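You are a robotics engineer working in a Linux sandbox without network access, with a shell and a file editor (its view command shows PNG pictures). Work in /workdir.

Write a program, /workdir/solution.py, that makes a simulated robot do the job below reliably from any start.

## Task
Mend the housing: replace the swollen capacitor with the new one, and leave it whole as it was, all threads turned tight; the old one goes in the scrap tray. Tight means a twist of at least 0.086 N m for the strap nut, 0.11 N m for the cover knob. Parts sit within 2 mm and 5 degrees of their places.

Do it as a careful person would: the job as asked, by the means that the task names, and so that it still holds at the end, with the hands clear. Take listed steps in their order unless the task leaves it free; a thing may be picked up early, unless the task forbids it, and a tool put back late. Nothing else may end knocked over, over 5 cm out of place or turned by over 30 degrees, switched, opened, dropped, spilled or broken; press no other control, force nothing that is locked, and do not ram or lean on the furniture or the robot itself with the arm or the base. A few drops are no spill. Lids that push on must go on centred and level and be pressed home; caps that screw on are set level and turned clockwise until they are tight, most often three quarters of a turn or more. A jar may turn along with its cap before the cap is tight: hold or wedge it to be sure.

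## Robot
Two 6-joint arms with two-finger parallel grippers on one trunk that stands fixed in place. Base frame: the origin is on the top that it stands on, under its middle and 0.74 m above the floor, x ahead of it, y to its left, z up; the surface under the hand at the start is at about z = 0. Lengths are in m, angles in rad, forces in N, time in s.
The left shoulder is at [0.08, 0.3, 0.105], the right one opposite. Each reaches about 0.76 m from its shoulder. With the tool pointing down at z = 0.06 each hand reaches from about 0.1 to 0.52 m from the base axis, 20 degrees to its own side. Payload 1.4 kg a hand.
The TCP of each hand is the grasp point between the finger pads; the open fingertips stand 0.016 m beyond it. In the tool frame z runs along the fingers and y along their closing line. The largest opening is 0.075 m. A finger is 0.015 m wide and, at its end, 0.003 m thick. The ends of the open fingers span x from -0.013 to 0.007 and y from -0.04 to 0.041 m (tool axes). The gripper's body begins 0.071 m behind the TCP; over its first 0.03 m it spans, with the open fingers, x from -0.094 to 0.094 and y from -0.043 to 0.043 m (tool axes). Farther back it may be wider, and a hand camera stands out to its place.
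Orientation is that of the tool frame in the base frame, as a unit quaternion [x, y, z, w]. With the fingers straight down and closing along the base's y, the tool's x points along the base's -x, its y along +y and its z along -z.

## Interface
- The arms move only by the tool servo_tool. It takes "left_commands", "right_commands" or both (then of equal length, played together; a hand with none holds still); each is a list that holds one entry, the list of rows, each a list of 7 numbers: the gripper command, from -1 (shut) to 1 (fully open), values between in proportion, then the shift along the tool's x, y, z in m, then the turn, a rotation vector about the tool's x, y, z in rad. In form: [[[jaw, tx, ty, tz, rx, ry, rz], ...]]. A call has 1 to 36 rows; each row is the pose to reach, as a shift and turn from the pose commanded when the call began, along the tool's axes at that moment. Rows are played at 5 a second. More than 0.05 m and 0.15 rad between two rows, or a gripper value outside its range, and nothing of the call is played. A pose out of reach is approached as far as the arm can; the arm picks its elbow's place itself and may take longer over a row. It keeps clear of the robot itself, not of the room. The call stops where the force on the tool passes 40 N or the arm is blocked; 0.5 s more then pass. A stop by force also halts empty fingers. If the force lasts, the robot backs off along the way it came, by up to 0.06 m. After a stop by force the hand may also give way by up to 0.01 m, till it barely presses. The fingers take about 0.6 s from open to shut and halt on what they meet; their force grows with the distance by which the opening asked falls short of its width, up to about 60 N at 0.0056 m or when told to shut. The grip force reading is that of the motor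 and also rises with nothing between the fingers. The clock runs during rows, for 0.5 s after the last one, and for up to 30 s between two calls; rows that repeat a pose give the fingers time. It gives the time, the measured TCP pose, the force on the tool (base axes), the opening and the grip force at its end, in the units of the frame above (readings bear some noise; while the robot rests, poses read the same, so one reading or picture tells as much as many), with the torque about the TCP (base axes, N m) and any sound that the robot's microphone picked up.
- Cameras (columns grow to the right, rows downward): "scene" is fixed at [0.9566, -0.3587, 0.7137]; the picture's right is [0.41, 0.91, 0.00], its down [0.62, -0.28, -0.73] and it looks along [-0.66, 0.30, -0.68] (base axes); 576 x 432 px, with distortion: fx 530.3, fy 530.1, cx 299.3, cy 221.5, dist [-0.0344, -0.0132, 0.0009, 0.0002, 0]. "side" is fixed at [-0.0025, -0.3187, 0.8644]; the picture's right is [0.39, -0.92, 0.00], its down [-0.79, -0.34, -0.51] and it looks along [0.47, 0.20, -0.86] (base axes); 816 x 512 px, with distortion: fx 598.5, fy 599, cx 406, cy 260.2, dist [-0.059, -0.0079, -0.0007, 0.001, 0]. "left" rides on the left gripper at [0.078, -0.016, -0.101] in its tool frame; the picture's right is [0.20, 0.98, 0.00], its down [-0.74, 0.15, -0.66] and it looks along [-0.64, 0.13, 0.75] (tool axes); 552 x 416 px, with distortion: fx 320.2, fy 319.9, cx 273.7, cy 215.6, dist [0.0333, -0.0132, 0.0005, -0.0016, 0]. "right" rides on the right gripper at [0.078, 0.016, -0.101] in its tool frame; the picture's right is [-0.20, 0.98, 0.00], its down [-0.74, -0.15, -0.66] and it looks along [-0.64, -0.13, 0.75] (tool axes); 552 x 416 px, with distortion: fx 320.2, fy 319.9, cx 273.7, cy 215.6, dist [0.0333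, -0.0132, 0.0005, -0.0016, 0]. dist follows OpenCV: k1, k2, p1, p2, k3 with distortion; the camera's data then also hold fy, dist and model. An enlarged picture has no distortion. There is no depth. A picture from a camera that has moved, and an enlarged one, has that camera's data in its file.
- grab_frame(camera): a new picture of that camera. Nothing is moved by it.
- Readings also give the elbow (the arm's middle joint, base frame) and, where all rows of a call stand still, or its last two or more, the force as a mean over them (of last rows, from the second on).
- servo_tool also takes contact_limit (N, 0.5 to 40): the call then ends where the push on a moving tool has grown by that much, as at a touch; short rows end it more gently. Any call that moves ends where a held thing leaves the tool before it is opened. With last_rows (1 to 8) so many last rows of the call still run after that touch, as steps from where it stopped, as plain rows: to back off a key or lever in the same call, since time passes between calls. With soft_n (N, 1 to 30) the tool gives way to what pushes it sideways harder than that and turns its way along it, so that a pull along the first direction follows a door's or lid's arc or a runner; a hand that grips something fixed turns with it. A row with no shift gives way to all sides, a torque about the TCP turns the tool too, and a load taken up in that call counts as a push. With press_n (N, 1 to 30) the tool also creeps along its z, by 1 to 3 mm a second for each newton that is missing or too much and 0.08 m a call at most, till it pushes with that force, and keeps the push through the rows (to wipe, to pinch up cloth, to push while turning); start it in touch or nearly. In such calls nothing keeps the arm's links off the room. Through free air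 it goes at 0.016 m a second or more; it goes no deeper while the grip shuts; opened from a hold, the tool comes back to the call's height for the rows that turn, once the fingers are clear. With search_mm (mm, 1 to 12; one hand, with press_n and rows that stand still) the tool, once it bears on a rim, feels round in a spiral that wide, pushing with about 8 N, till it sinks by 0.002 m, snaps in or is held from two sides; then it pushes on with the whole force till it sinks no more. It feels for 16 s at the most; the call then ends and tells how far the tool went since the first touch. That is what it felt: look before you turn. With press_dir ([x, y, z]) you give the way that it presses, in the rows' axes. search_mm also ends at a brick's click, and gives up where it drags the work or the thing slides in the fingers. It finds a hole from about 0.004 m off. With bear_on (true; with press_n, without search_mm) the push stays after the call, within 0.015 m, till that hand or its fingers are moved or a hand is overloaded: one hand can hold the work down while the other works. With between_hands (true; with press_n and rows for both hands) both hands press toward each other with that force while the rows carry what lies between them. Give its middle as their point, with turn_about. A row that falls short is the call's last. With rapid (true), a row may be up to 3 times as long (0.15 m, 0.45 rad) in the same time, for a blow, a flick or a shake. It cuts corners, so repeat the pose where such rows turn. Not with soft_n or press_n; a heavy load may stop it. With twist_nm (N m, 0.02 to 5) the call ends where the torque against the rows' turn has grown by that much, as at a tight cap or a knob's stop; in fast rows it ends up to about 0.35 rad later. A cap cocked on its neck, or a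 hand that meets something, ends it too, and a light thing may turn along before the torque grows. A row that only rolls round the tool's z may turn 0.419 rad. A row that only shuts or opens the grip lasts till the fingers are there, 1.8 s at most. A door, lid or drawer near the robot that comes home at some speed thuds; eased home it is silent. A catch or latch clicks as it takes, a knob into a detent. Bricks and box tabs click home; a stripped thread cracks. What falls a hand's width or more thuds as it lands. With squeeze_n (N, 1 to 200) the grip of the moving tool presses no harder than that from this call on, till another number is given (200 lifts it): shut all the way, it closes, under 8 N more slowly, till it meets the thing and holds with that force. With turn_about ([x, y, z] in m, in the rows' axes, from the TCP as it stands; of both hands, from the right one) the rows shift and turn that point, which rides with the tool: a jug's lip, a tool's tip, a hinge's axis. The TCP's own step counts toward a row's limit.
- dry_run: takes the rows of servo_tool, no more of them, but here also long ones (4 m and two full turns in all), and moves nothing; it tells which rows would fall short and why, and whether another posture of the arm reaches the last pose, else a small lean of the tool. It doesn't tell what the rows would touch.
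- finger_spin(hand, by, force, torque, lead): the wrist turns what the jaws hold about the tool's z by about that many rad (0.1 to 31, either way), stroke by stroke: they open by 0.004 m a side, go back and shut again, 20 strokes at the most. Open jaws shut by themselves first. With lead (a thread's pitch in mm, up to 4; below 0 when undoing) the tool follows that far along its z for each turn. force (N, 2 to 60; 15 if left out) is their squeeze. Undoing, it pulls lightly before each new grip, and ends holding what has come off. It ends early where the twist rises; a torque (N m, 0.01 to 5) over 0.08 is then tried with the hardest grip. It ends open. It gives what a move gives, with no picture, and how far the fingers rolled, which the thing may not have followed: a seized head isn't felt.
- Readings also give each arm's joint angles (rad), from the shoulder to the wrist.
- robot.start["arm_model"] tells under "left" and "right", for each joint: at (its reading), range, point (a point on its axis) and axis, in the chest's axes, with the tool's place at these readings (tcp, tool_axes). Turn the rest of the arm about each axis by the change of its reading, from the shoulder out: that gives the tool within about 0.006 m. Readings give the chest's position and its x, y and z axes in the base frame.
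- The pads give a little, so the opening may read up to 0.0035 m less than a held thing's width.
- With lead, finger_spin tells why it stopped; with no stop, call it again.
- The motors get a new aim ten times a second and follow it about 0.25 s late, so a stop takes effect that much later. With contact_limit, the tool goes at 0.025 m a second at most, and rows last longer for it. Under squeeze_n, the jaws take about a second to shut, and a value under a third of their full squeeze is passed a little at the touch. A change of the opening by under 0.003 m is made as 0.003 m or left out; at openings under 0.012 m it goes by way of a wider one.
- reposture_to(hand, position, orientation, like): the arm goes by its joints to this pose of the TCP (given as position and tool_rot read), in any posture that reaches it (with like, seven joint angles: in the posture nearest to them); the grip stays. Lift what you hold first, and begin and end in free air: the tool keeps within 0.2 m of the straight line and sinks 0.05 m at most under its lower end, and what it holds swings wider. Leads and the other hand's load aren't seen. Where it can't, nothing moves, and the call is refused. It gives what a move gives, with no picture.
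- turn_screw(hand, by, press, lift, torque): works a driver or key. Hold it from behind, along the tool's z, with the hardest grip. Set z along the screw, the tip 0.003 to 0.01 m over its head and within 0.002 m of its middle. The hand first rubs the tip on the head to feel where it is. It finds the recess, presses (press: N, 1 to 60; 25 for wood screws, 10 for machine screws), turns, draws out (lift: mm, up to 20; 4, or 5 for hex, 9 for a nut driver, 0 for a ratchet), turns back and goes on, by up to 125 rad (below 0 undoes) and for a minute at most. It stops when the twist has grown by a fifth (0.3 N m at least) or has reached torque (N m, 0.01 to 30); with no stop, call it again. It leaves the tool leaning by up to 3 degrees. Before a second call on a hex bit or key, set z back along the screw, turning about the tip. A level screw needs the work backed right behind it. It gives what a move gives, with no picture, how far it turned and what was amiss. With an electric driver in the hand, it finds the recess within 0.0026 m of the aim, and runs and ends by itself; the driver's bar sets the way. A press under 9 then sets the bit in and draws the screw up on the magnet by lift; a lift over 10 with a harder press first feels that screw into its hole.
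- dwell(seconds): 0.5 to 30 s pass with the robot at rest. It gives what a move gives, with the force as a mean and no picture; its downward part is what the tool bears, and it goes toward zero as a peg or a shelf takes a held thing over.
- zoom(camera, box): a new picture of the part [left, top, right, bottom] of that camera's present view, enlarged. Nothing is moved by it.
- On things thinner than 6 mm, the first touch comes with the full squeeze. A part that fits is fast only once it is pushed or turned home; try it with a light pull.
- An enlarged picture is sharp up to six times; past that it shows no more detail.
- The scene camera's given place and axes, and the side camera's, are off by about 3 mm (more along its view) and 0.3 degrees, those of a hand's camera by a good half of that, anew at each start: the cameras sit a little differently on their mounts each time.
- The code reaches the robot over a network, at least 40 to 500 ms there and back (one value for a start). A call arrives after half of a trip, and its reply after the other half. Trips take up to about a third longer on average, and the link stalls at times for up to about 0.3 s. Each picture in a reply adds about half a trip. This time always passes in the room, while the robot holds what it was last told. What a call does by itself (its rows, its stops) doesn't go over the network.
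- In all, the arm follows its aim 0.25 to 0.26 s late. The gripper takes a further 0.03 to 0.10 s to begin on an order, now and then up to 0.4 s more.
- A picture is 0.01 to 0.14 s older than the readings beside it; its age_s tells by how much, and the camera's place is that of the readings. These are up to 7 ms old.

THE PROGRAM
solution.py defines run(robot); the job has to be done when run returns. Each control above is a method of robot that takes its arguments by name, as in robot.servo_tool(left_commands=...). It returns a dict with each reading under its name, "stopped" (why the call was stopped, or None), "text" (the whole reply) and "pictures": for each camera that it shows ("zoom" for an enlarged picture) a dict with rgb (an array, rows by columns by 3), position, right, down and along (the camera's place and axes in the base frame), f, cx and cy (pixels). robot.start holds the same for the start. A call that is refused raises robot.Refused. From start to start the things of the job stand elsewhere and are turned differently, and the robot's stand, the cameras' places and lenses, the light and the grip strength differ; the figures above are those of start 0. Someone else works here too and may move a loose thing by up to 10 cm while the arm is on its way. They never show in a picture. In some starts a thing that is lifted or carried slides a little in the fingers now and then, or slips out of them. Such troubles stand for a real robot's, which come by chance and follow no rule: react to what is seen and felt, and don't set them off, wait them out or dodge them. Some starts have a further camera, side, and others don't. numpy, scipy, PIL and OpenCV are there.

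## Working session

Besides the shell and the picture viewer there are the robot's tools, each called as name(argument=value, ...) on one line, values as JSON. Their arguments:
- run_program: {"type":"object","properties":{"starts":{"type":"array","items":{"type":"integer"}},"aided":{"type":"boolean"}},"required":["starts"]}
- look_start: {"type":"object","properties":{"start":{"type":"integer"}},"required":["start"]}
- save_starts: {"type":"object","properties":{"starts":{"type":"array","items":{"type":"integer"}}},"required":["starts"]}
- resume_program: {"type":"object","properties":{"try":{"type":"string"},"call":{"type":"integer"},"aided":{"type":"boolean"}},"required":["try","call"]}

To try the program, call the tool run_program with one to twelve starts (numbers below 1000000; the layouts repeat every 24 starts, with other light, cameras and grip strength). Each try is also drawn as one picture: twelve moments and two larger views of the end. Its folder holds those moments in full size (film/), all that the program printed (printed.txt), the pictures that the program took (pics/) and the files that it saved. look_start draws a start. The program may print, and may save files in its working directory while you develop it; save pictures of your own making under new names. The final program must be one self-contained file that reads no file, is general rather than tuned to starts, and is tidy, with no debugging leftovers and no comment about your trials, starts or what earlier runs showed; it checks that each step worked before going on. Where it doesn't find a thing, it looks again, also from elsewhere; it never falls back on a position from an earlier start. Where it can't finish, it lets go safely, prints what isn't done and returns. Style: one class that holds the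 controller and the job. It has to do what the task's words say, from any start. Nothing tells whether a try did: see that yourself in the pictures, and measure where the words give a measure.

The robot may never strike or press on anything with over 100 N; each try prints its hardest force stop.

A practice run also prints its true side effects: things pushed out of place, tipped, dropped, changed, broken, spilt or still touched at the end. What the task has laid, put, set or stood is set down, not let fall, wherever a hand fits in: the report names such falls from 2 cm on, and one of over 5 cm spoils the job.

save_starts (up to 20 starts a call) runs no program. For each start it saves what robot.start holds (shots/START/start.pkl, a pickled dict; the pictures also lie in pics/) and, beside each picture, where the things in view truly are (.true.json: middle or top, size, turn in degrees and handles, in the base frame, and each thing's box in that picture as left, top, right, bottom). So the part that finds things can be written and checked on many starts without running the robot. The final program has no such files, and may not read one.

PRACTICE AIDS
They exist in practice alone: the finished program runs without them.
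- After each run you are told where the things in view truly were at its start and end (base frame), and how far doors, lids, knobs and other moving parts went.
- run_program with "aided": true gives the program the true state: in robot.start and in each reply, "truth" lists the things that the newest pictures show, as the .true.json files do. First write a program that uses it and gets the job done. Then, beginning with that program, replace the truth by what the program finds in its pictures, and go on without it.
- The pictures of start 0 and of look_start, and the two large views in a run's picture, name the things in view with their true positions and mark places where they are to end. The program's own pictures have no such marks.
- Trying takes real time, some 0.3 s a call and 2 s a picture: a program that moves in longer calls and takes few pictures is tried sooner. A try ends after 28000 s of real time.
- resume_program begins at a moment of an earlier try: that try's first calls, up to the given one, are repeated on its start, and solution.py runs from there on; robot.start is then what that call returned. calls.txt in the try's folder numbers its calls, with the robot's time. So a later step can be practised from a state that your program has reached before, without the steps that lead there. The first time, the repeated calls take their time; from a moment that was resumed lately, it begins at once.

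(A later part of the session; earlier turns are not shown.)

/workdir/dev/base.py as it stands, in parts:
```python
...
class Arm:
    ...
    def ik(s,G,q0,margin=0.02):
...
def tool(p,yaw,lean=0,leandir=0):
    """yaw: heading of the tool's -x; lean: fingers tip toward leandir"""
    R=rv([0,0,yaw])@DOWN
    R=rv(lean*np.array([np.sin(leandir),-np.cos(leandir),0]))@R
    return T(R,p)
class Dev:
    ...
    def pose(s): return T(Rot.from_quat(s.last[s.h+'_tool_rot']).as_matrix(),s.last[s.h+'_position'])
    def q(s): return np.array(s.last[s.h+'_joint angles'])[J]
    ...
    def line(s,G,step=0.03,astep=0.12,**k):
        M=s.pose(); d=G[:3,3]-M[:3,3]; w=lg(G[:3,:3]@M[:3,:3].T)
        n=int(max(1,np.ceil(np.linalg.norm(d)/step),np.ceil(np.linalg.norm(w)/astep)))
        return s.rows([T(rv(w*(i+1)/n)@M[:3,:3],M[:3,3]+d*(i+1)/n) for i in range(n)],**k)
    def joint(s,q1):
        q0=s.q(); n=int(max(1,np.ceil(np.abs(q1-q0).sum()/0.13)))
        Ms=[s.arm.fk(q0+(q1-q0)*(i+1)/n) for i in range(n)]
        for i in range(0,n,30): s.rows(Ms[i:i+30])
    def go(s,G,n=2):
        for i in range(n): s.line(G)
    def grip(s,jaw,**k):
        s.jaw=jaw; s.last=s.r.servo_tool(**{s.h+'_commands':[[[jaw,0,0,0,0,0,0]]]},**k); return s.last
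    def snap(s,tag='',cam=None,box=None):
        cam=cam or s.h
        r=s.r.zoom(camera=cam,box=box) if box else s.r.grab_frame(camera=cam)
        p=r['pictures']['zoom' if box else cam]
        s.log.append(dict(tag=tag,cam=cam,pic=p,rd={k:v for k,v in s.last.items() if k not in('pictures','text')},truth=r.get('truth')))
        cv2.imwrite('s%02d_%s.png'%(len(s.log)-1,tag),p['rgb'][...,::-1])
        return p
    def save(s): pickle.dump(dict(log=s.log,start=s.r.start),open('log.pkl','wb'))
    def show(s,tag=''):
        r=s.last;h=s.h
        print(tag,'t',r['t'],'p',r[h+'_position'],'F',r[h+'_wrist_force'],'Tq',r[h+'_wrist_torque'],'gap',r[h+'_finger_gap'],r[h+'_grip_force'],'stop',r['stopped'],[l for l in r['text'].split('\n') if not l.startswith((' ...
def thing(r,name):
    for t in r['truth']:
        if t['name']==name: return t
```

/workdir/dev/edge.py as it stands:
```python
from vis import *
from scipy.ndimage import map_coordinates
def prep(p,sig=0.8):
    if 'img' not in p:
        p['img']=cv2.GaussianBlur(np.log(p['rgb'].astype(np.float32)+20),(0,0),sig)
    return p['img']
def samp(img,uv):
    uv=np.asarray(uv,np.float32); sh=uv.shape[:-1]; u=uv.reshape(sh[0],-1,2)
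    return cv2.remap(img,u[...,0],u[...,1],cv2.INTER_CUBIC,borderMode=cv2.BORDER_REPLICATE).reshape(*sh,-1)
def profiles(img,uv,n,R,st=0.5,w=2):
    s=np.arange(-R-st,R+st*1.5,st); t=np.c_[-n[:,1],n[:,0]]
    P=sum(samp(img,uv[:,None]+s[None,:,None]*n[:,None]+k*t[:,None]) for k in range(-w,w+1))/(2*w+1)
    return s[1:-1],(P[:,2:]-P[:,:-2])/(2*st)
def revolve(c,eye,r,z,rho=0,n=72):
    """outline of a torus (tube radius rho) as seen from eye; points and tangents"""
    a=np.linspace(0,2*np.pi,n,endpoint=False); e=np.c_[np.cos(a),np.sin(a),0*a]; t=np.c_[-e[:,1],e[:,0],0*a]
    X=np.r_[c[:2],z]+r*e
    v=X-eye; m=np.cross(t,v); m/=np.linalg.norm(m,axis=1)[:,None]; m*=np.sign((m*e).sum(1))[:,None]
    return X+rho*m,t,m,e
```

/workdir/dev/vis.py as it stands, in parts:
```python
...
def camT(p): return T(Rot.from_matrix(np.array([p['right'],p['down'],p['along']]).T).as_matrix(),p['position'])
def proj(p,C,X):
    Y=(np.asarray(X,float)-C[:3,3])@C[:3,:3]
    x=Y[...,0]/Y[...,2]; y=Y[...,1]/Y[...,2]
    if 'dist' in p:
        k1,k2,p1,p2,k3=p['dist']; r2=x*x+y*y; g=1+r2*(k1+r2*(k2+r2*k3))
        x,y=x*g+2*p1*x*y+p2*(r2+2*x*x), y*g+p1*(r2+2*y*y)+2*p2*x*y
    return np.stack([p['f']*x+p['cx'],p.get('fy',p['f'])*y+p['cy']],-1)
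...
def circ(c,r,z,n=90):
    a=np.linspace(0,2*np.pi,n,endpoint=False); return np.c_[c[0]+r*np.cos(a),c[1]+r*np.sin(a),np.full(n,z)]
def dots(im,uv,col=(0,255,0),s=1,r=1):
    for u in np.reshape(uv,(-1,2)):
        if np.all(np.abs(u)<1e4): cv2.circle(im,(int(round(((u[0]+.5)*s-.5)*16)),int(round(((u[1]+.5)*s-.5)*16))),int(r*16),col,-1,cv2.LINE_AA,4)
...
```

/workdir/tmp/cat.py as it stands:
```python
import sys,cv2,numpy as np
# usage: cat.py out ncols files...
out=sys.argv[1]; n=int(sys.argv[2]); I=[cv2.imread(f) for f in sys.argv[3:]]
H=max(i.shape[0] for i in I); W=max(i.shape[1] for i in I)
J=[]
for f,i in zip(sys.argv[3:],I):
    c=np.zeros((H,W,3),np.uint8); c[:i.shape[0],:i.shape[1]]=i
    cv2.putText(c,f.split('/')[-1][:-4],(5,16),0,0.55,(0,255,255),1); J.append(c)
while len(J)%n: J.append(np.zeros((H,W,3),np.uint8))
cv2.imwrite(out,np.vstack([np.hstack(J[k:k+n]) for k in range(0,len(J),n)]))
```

View /workdir/tmp/a.png

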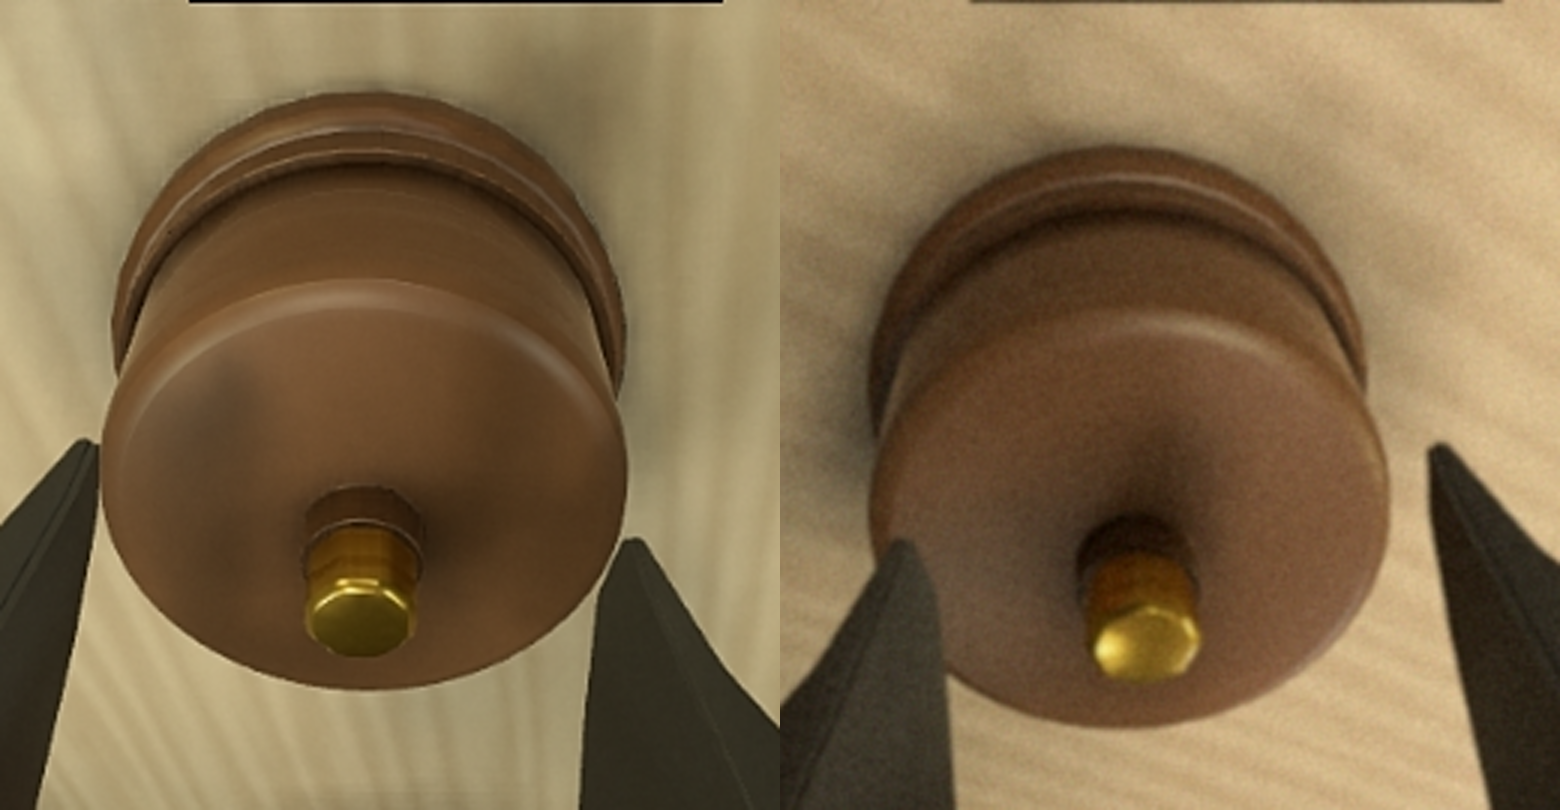

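```bash
cd /workdir; cat >> dev/base.py <<'E'
def boxat(p,X,half):
    Y=np.array([p['right'],p['down'],p['along']])@(np.array(X)-p['position'])
    u,v=p['f']*Y[0]/Y[2]+p['cx'],p['f']*Y[1]/Y[2]+p['cy']; r=p['f']*half/Y[2]; H,W=p['rgb'].shape[:2]
    return [int(max(0,u-r*W/H)),int(max(0,v-r)),int(min(W,u+r*W/H)),int(min(H,v+r))]
E
cat > dev/exp2.py <<'E'
def run(robot):
    H=np.array(thing(robot.start,'brown switch housing')['centre']); H[2]=0
    h='right' if H[1]<0 else 'left'
    D=Dev(robot,h); a=D.arm; P=robot.start['pictures']
    az=np.arctan2(*(H-a.pt[0])[1::-1])
    M=D.pose(); M[2,3]=0.145; D.line(M)
    # look at fingers
    G=tool([0.40,-0.27,0.2],0,1.0,0); q,e=a.ik(G,D.q()); D.joint(q)
    for jaw in (1,-1):
        D.grip(jaw); D.snap('f'); D.snap('fs','scene',boxat(P['scene'],D.pose()[:3,3]-0.04*D.pose()[:3,2],0.08))
    G=tool([0.40,-0.27,0.2],1.2,1.0,0); q,e=a.ik(G,D.q()); D.joint(q)
    D.snap('fs','scene',boxat(P['scene'],D.pose()[:3,3]-0.04*D.pose()[:3,2],0.08))
    D.grip(1)
    D.snap('fs','scene',boxat(P['scene'],D.pose()[:3,3]-0.04*D.pose()[:3,2],0.08))
    G=tool(H+[0,0,0.14],az); q,e=a.ik(G,D.q()); D.joint(q); D.go(G); D.grip(0.1)
    D.go(tool(H+[0,0,0.108],az)); D.snap('k'); D.show()
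    D.grip(-1,squeeze_n=15); D.show('grip'); D.snap('k')
    for i in range(4):
        D.last=robot.finger_spin(hand=h,by=-8,force=25,lead=-1.0); D.show('spin'); print(thing(D.last,'cover knob'))
        D.snap('k'); print(thing(D.log[-1],'cover knob'),thing(D.log[-1],'brown switch housing'))
        if D.last[h+'_grip_force']>5: break
    D.save()
E
cat dev/base.py dev/exp2.py > solution.py
```

```text
(no output)
```

run_program(starts=[16], aided=true)

```text
start 16: the program ran to its end; ended at 313 s after 30 calls; force stops 0; side effects: none; picture: runs/006_start16/film.png
truly, at the start (base frame, m): brown switch housing middle [0.376, -0.137, 0.049], turned -17.0 degrees; housing cover middle [0.376, -0.137, 0.052], turned -17.0 degrees; new capacitor middle [0.67, -0.077, 0.021], turned 40.0 degrees; cover knob middle [0.376, -0.137, 0.097], turned -17.0 degrees; scrap top [0.13, -0.075, 0.004], turned -9.0 degrees; switch housing leaflet middle [0.406, 0.135, 0.133], turned 8.0 degrees; scrap tray middle [0.13, -0.075, 0.015], turned -9.0 degrees; spares board middle [0.692, -0.102, 0.01], turned 36.0 degrees
truly, at the end (base frame, m): brown switch housing middle [0.376, -0.137, 0.049], turned -17.0 degrees; housing cover middle [0.377, -0.137, 0.052], turned -22.0 degrees; new capacitor middle [0.67, -0.077, 0.021], turned 40.0 degrees; cover knob middle [0.376, -0.137, 0.097], turned 81.0 degrees; scrap top [0.13, -0.075, 0.004], turned -9.0 degrees; switch housing leaflet middle [0.406, 0.135, 0.133], turned 8.0 degrees; scrap tray middle [0.13, -0.075, 0.015], turned -9.0 degrees; spares board middle [0.692, -0.102, 0.01], turned 36.0 degrees
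e []
grip t 28.3 p [0.3746, -0.1359, 0.1078] F [-0.6, -1.1, 0.3] Tq [0.07, 0.08, -0.03] gap 0.0241 15.0 stop None []
spin t 94.8 p [0.3729, -0.1387, 0.0987] F [0.2, -0.1, -0.8] Tq [0.03, 0.04, 0.01] gap 0.075 0.1 stop None ['fingers rolled: -1.78', 'strokes: 4']
{'name': 'cover knob', 'centre': [0.376, -0.137, 0.097], 'size': [0.025, 0.025, 0.018], 'yaw': 83.0, 'tilt': 0, 'foot_top_z': [0.088, 0.106]}
{'name': 'cover knob', 'centre': [0.376, -0.137, 0.097], 'size': [0.025, 0.025, 0.018], 'yaw': 83.0, 'tilt': 0, 'foot_top_z': [0.088, 0.106]} {'name': 'brown switch housing', 'centre': [0.376, -0.137, 0.049], 'size': [0.14, 0.14, 0.097], 'yaw': -17.0, 'tilt': 0, 'foot_top_z': [0.0, 0.097]}
spin t 163.7 p [0.3705, -0.1372, 0.0944] F [0.3, 0.8, 0.2] Tq [-0.02, -0.04, -0.06] gap 0.075 0.0 stop None ['fingers rolled: -0.052', 'strokes: 3']
{'name': 'cover knob', 'centre': [0.376, -0.137, 0.097], 'size': [0.025, 0.025, 0.018], 'yaw': 83.0, 'tilt': 0, 'foot_top_z': [0.088, 0.106]}
{'name': 'cover knob', 'centre': [0.376, -0.137, 0.097], 'size': [0.025, 0.025, 0.018], 'yaw': 83.0, 'tilt': 0, 'foot_top_z': [0.088, 0.106]} {'name': 'brown switch housing', 'centre': [0.376, -0.137, 0.049], 'size': [0.14, 0.14, 0.097], 'yaw': -17.0, 'tilt': 0, 'foot_top_z': [0.0, 0.097]}
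spin t 234.8 p [0.3674, -0.1388, 0.0951] F [-0.4, -0.7, 0.8] Tq [-0.09, -0.01, -0.09] gap 0.0747 0.0 stop None ['fingers rolled: -0.052', 'strokes: 3']
{'name': 'cover knob', 'centre': [0.376, -0.137, 0.097], 'size': [0.025, 0.025, 0.018], 'yaw': 82.0, 'tilt': 0, 'foot_top_z': [0.088, 0.106]}
{'name': 'cover knob', 'centre': [0.376, -0.137, 0.097], 'size': [0.025, 0.025, 0.018], 'yaw': 82.0, 'tilt': 0, 'foot_top_z': [0.088, 0.106]} {'name': 'brown switch housing', 'centre': [0.376, -0.137, 0.049], 'size': [0.14, 0.14, 0.097], 'yaw': -17.0, 'tilt': 0, 'foot_top_z': [0.0, 0.097]}
spin t 312.5 p [0.3568, -0.1328, 0.0928] F [0.2, -0.1, 1.4] Tq [-0.02, 0.0, -0.01] gap 0.0 21.0 stop the grip shut on nothing ['fingers rolled: -0.035', 'strokes: 2', 'stopped: the grip shut on nothing']
{'name': 'cover knob', 'centre': [0.376, -0.137, 0.097], 'size': [0.025, 0.025, 0.018], 'yaw': 81.0, 'tilt': 0, 'foot_top_z': [0.088, 0.106]}
{'name': 'cover knob', 'centre': [0.376, -0.137, 0.097], 'size': [0.025, 0.025, 0.018], 'yaw': 81.0, 'tilt': 0, 'foot_top_z': [0.088, 0.106]} {'name': 'brown switch housing', 'centre': [0.376, -0.137, 0.049], 'size': [0.14, 0.14, 0.097], 'yaw': -17.0, 'tilt': 0, 'foot_top_z': [0.0, 0.097]}
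```

```bash
cd /workdir; cat > tmp/v.sh <<'E'
#!/bin/bash
# v.sh ncols scale files
n=$1; s=$2; shift; shift
python3 /workdir/tmp/cat.py /workdir/tmp/a.png $n "$@"
python3 -c "
import cv2;i=cv2.imread('/workdir/tmp/a.png');cv2.imwrite('/workdir/tmp/a.png',cv2.resize(i,None,fx=$s,fy=$s,interpolation=cv2.INTER_AREA))"
E
chmod +x tmp/v.sh; d=$(ls -d runs/* | tail -1); cat $d/printed.txt | cut -c1-700 | head -8; tmp/v.sh 4 0.8 $d/s*_*.png
```

```text
 t 26.2 p [0.3755, -0.1369, 0.1056] F [-0.1, -0.1, -0.9] Tq [0.01, 0.02, 0.03] gap 0.0408 0.0 stop None []
grip t 28.3 p [0.3746, -0.1359, 0.1078] F [-0.6, -1.1, 0.3] Tq [0.07, 0.08, -0.03] gap 0.0241 15.0 stop None []
spin t 94.8 p [0.3729, -0.1387, 0.0987] F [0.2, -0.1, -0.8] Tq [0.03, 0.04, 0.01] gap 0.075 0.1 stop None ['fingers rolled: -1.78', 'strokes: 4']
{'name': 'cover knob', 'centre': [0.376, -0.137, 0.097], 'size': [0.025, 0.025, 0.018], 'yaw': 83.0, 'tilt': 0, 'foot_top_z': [0.088, 0.106]}
{'name': 'cover knob', 'centre': [0.376, -0.137, 0.097], 'size': [0.025, 0.025, 0.018], 'yaw': 83.0, 'tilt': 0, 'foot_top_z': [0.088, 0.106]} {'name': 'brown switch housing', 'centre': [0.376, -0.137, 0.049], 'size': [0.14, 0.14, 0.097], 'yaw': -17.0, 'tilt': 0, 'foot_top_z': [0.0, 0.097]}
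spin t 163.7 p [0.3705, -0.1372, 0.0944] F [0.3, 0.8, 0.2] Tq [-0.02, -0.04, -0.06] gap 0.075 0.0 stop None ['fingers rolled: -0.052', 'strokes: 3']
{'name': 'cover knob', 'centre': [0.376, -0.137, 0.097], 'size': [0.025, 0.025, 0.018], 'yaw': 83.0, 'tilt': 0, 'foot_top_z': [0.088, 0.106]}
{'name': 'cover knob', 'centre': [0.376, -0.137, 0.097], 'size': [0.025, 0.025, 0.018], 'yaw': 83.0, 'tilt': 0, 'foot_top_z': [0.088, 0.106]} {'name': 'brown switch housing', 'centre': [0.376, -0.137, 0.049], 'size': [0.14, 0.14, 0.097], 'yaw': -17.0, 'tilt': 0, 'foot_top_z': [0.0, 0.097]}
```

View /workdir/tmp/a.png

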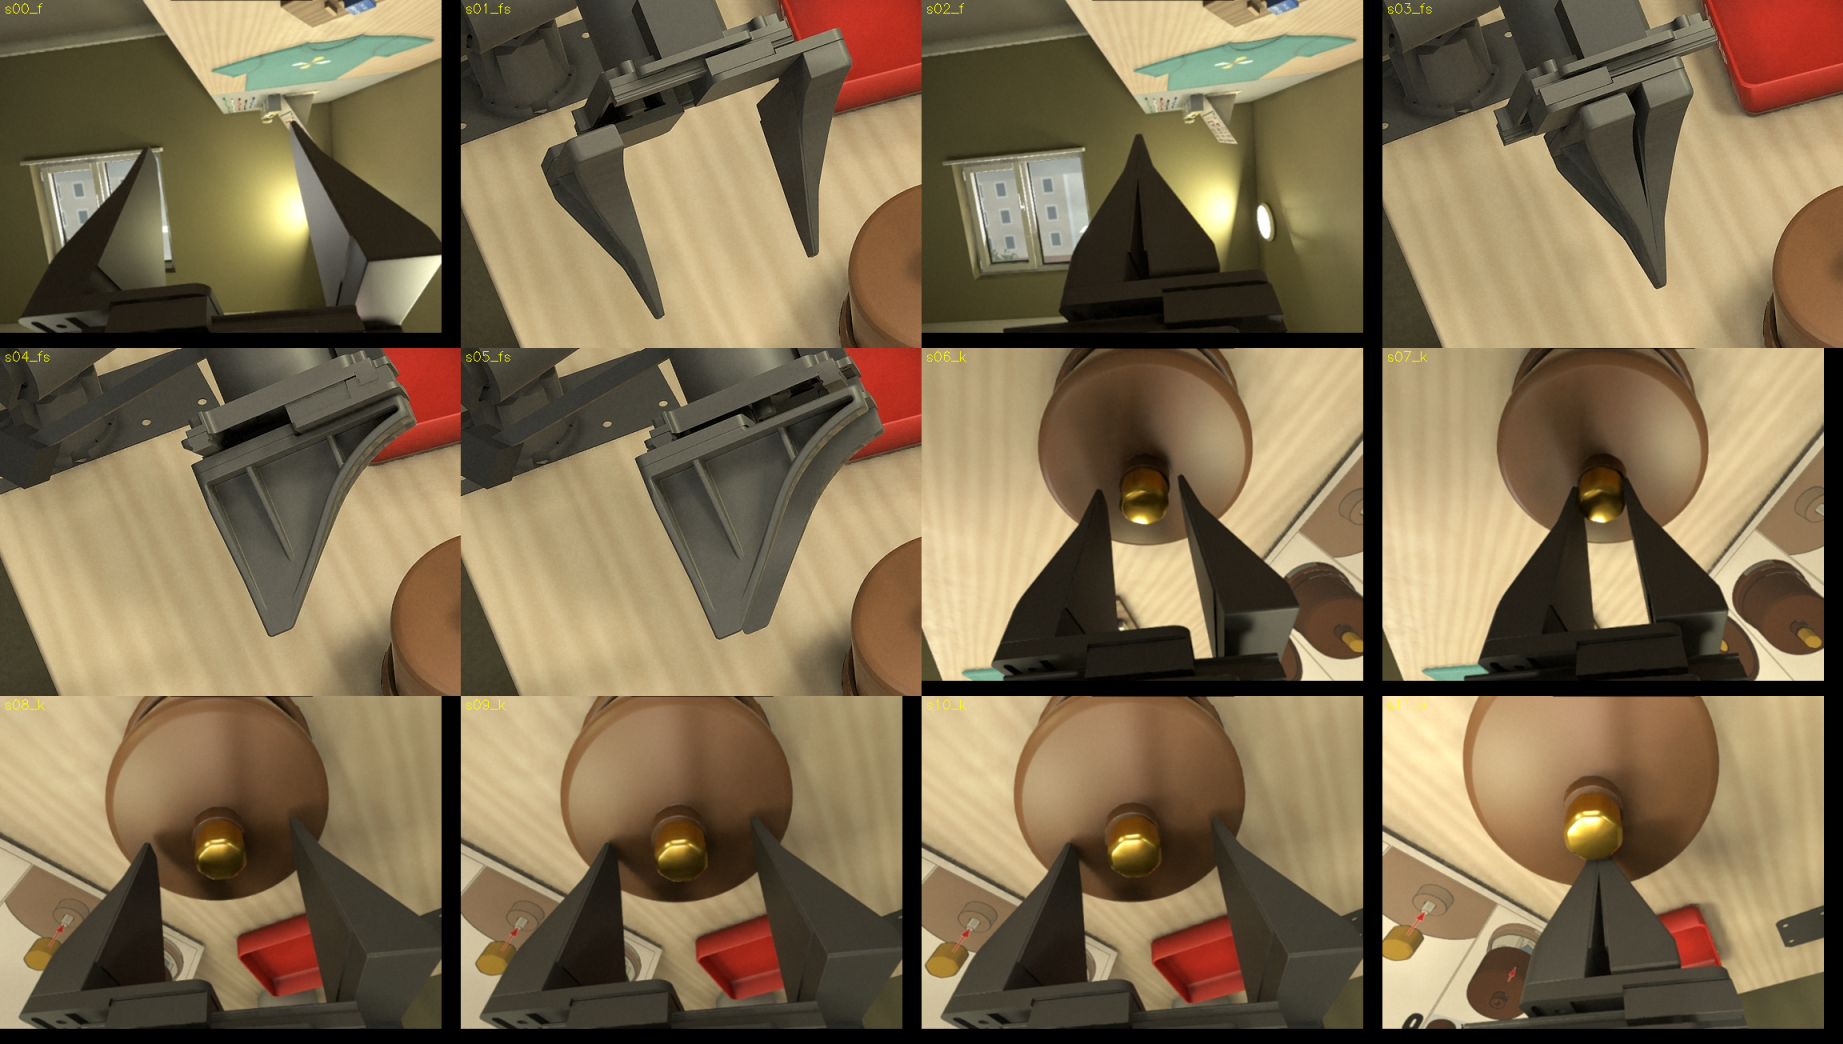

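```bash
cd /workdir; cat > dev/exp3.py <<'E'
def run(robot):
    H=np.array(thing(robot.start,'brown switch housing')['centre'])
    N=np.array(thing(robot.start,'new capacitor')['centre'])
    D=Dev(robot,'left'); P=robot.start['pictures']
    for c in ('scene','side'):
        D.snap('h',c,boxat(P[c],H,0.07))
        D.snap('c',c,boxat(P[c],N,0.04))
    D.save()
E
cat dev/base.py dev/exp3.py > solution.py
```

```text
(no output)
```

run_program(starts=[1,7], aided=true)

```text
start 1: the program ran to its end; ended at 2 s after 4 calls; force stops 0; side effects: none; picture: runs/007_start1/film.png
truly, at the start (base frame, m): brown switch housing middle [0.389, 0.142, 0.049], turned 165.0 degrees; housing cover middle [0.389, 0.142, 0.052], turned 165.0 degrees; new capacitor middle [0.177, 0.089, 0.021], turned 120.0 degrees; cover knob middle [0.389, 0.142, 0.097], turned 165.0 degrees; scrap top [0.641, 0.111, 0.004], turned 171.0 degrees; switch housing leaflet middle [0.493, -0.099, 0.133], turned 179.0 degrees; scrap tray middle [0.641, 0.111, 0.015], turned 171.0 degrees; spares board middle [0.187, 0.046, 0.01], turned -158.0 degrees
truly, at the end (base frame, m): brown switch housing middle [0.389, 0.142, 0.049], turned 165.0 degrees; housing cover middle [0.389, 0.142, 0.052], turned 165.0 degrees; new capacitor middle [0.177, 0.089, 0.021], turned 120.0 degrees; cover knob middle [0.389, 0.142, 0.097], turned 165.0 degrees; scrap top [0.641, 0.111, 0.004], turned 171.0 degrees; switch housing leaflet middle [0.493, -0.099, 0.133], turned 179.0 degrees; scrap tray middle [0.641, 0.111, 0.015], turned 171.0 degrees; spares board middle [0.187, 0.046, 0.01], turned -158.0 degrees

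start 7: the program ran to its end; ended at 0 s after 4 calls; force stops 0; side effects: none; picture: runs/007_start7/film.png
truly, at the start (base frame, m): brown switch housing middle [0.4, -0.245, 0.049], turned 16.0 degrees; housing cover middle [0.4, -0.245, 0.052], turned 16.0 degrees; new capacitor middle [0.653, 0.001, 0.015], turned 68.0 degrees; cover knob middle [0.4, -0.245, 0.097], turned 16.0 degrees; scrap top [0.19, -0.117, 0.004], turned -13.0 degrees; switch housing leaflet middle [0.341, 0.111, 0.133], turned 4.0 degrees; scrap tray middle [0.19, -0.117, 0.015], turned -13.0 degrees; spares board middle [0.67, -0.089, 0.01], turned -16.0 degrees
truly, at the end (base frame, m): brown switch housing middle [0.4, -0.245, 0.049], turned 16.0 degrees; housing cover middle [0.4, -0.245, 0.052], turned 16.0 degrees; new capacitor middle [0.653, 0.001, 0.015], turned 68.0 degrees; cover knob middle [0.4, -0.245, 0.097], turned 16.0 degrees; scrap top [0.19, -0.117, 0.004], turned -13.0 degrees; switch housing leaflet middle [0.341, 0.111, 0.133], turned 4.0 degrees; scrap tray middle [0.19, -0.117, 0.015], turned -13.0 degrees; spares board middle [0.67, -0.089, 0.01], turned -16.0 degrees
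```

```bash
cd /workdir; tmp/v.sh 3 0.8 runs/007_start1/s0[23]_*.png runs/007_start1/s01*.png runs/007_start7/s0[23]_*.png runs/007_start7/s00*.png
```

```text
(no output)
```

View /workdir/tmp/a.png

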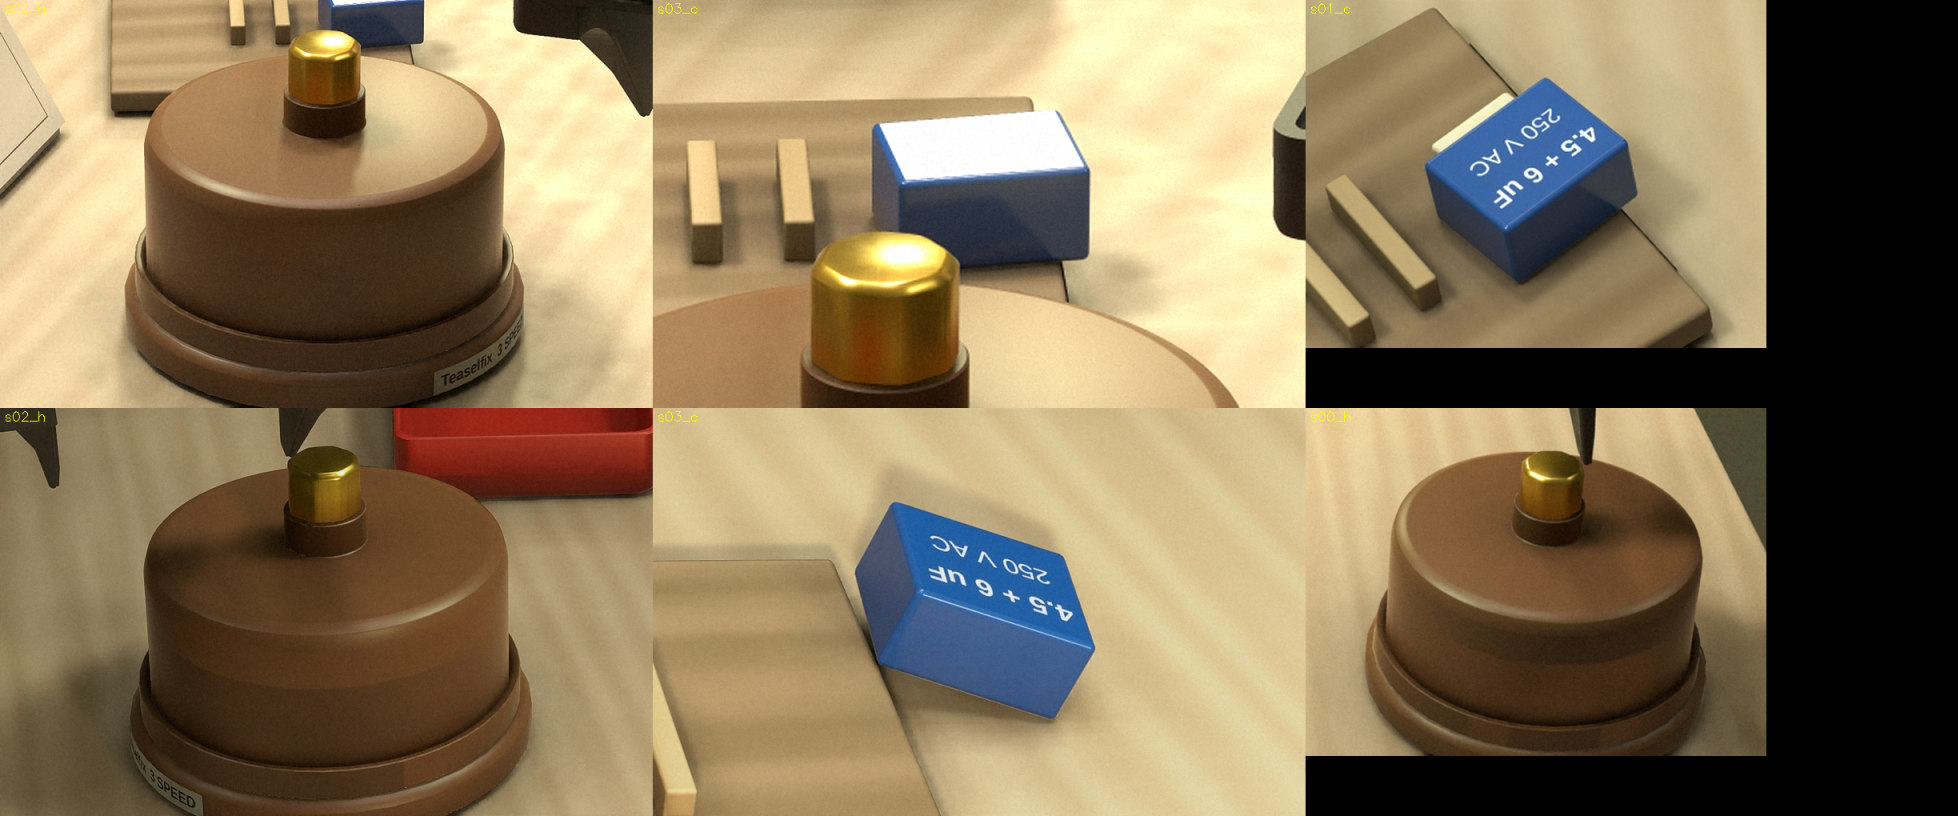

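```bash
cd /workdir; cat > tmp/o4.py <<'E'
import sys; sys.path.insert(0,'dev')
from edge import *
out=[]
for run,k,H,sh in (('007_start1',2,[0.389,0.142],None),('007_start7',2,[0.4,-0.245],None)):
    p=pickle.load(open(f'runs/{run}/log.pkl','rb'))['log'][k]['pic']; C=camT(p); img=prep(p,1.0)
    G=dict(c1=(.062,.072),c2=(.058,.076),c3=(.07,0),c4=(.07,.011),c5=(.066,.025),b0=(.014,.076),b1=(.014,.088))
    # align by boss top
    g=np.sqrt((cv2.Sobel(img,cv2.CV_32F,1,0)**2+cv2.Sobel(img,cv2.CV_32F,0,1)**2).sum(2))
    X=np.vstack([circ(H,*G[n]) for n in ('c1','c2','c3','b0','b1')]); uv=proj(p,C,X)
    best=max((samp(g[...,None],(uv+[dx,dy])[None]).mean(),dx,dy) for dx in range(-30,31) for dy in range(-30,31))
    print(best)
    s=2; im=cv2.resize(p['rgb'],None,fx=s,fy=s,interpolation=cv2.INTER_CUBIC)
    for n,(r,z) in G.items(): dots(im,proj(p,C,circ(H,r,z))+best[1:],s=s,r=1)
    out.append(im[:,280:1360])
cv2.imwrite('tmp/a.png',np.hstack(out)[...,::-1])
E
python3 tmp/o4.py
```

```text
(np.float32(1.0812014), -5, -21)
(np.float32(0.87425494), -2, -7)
```

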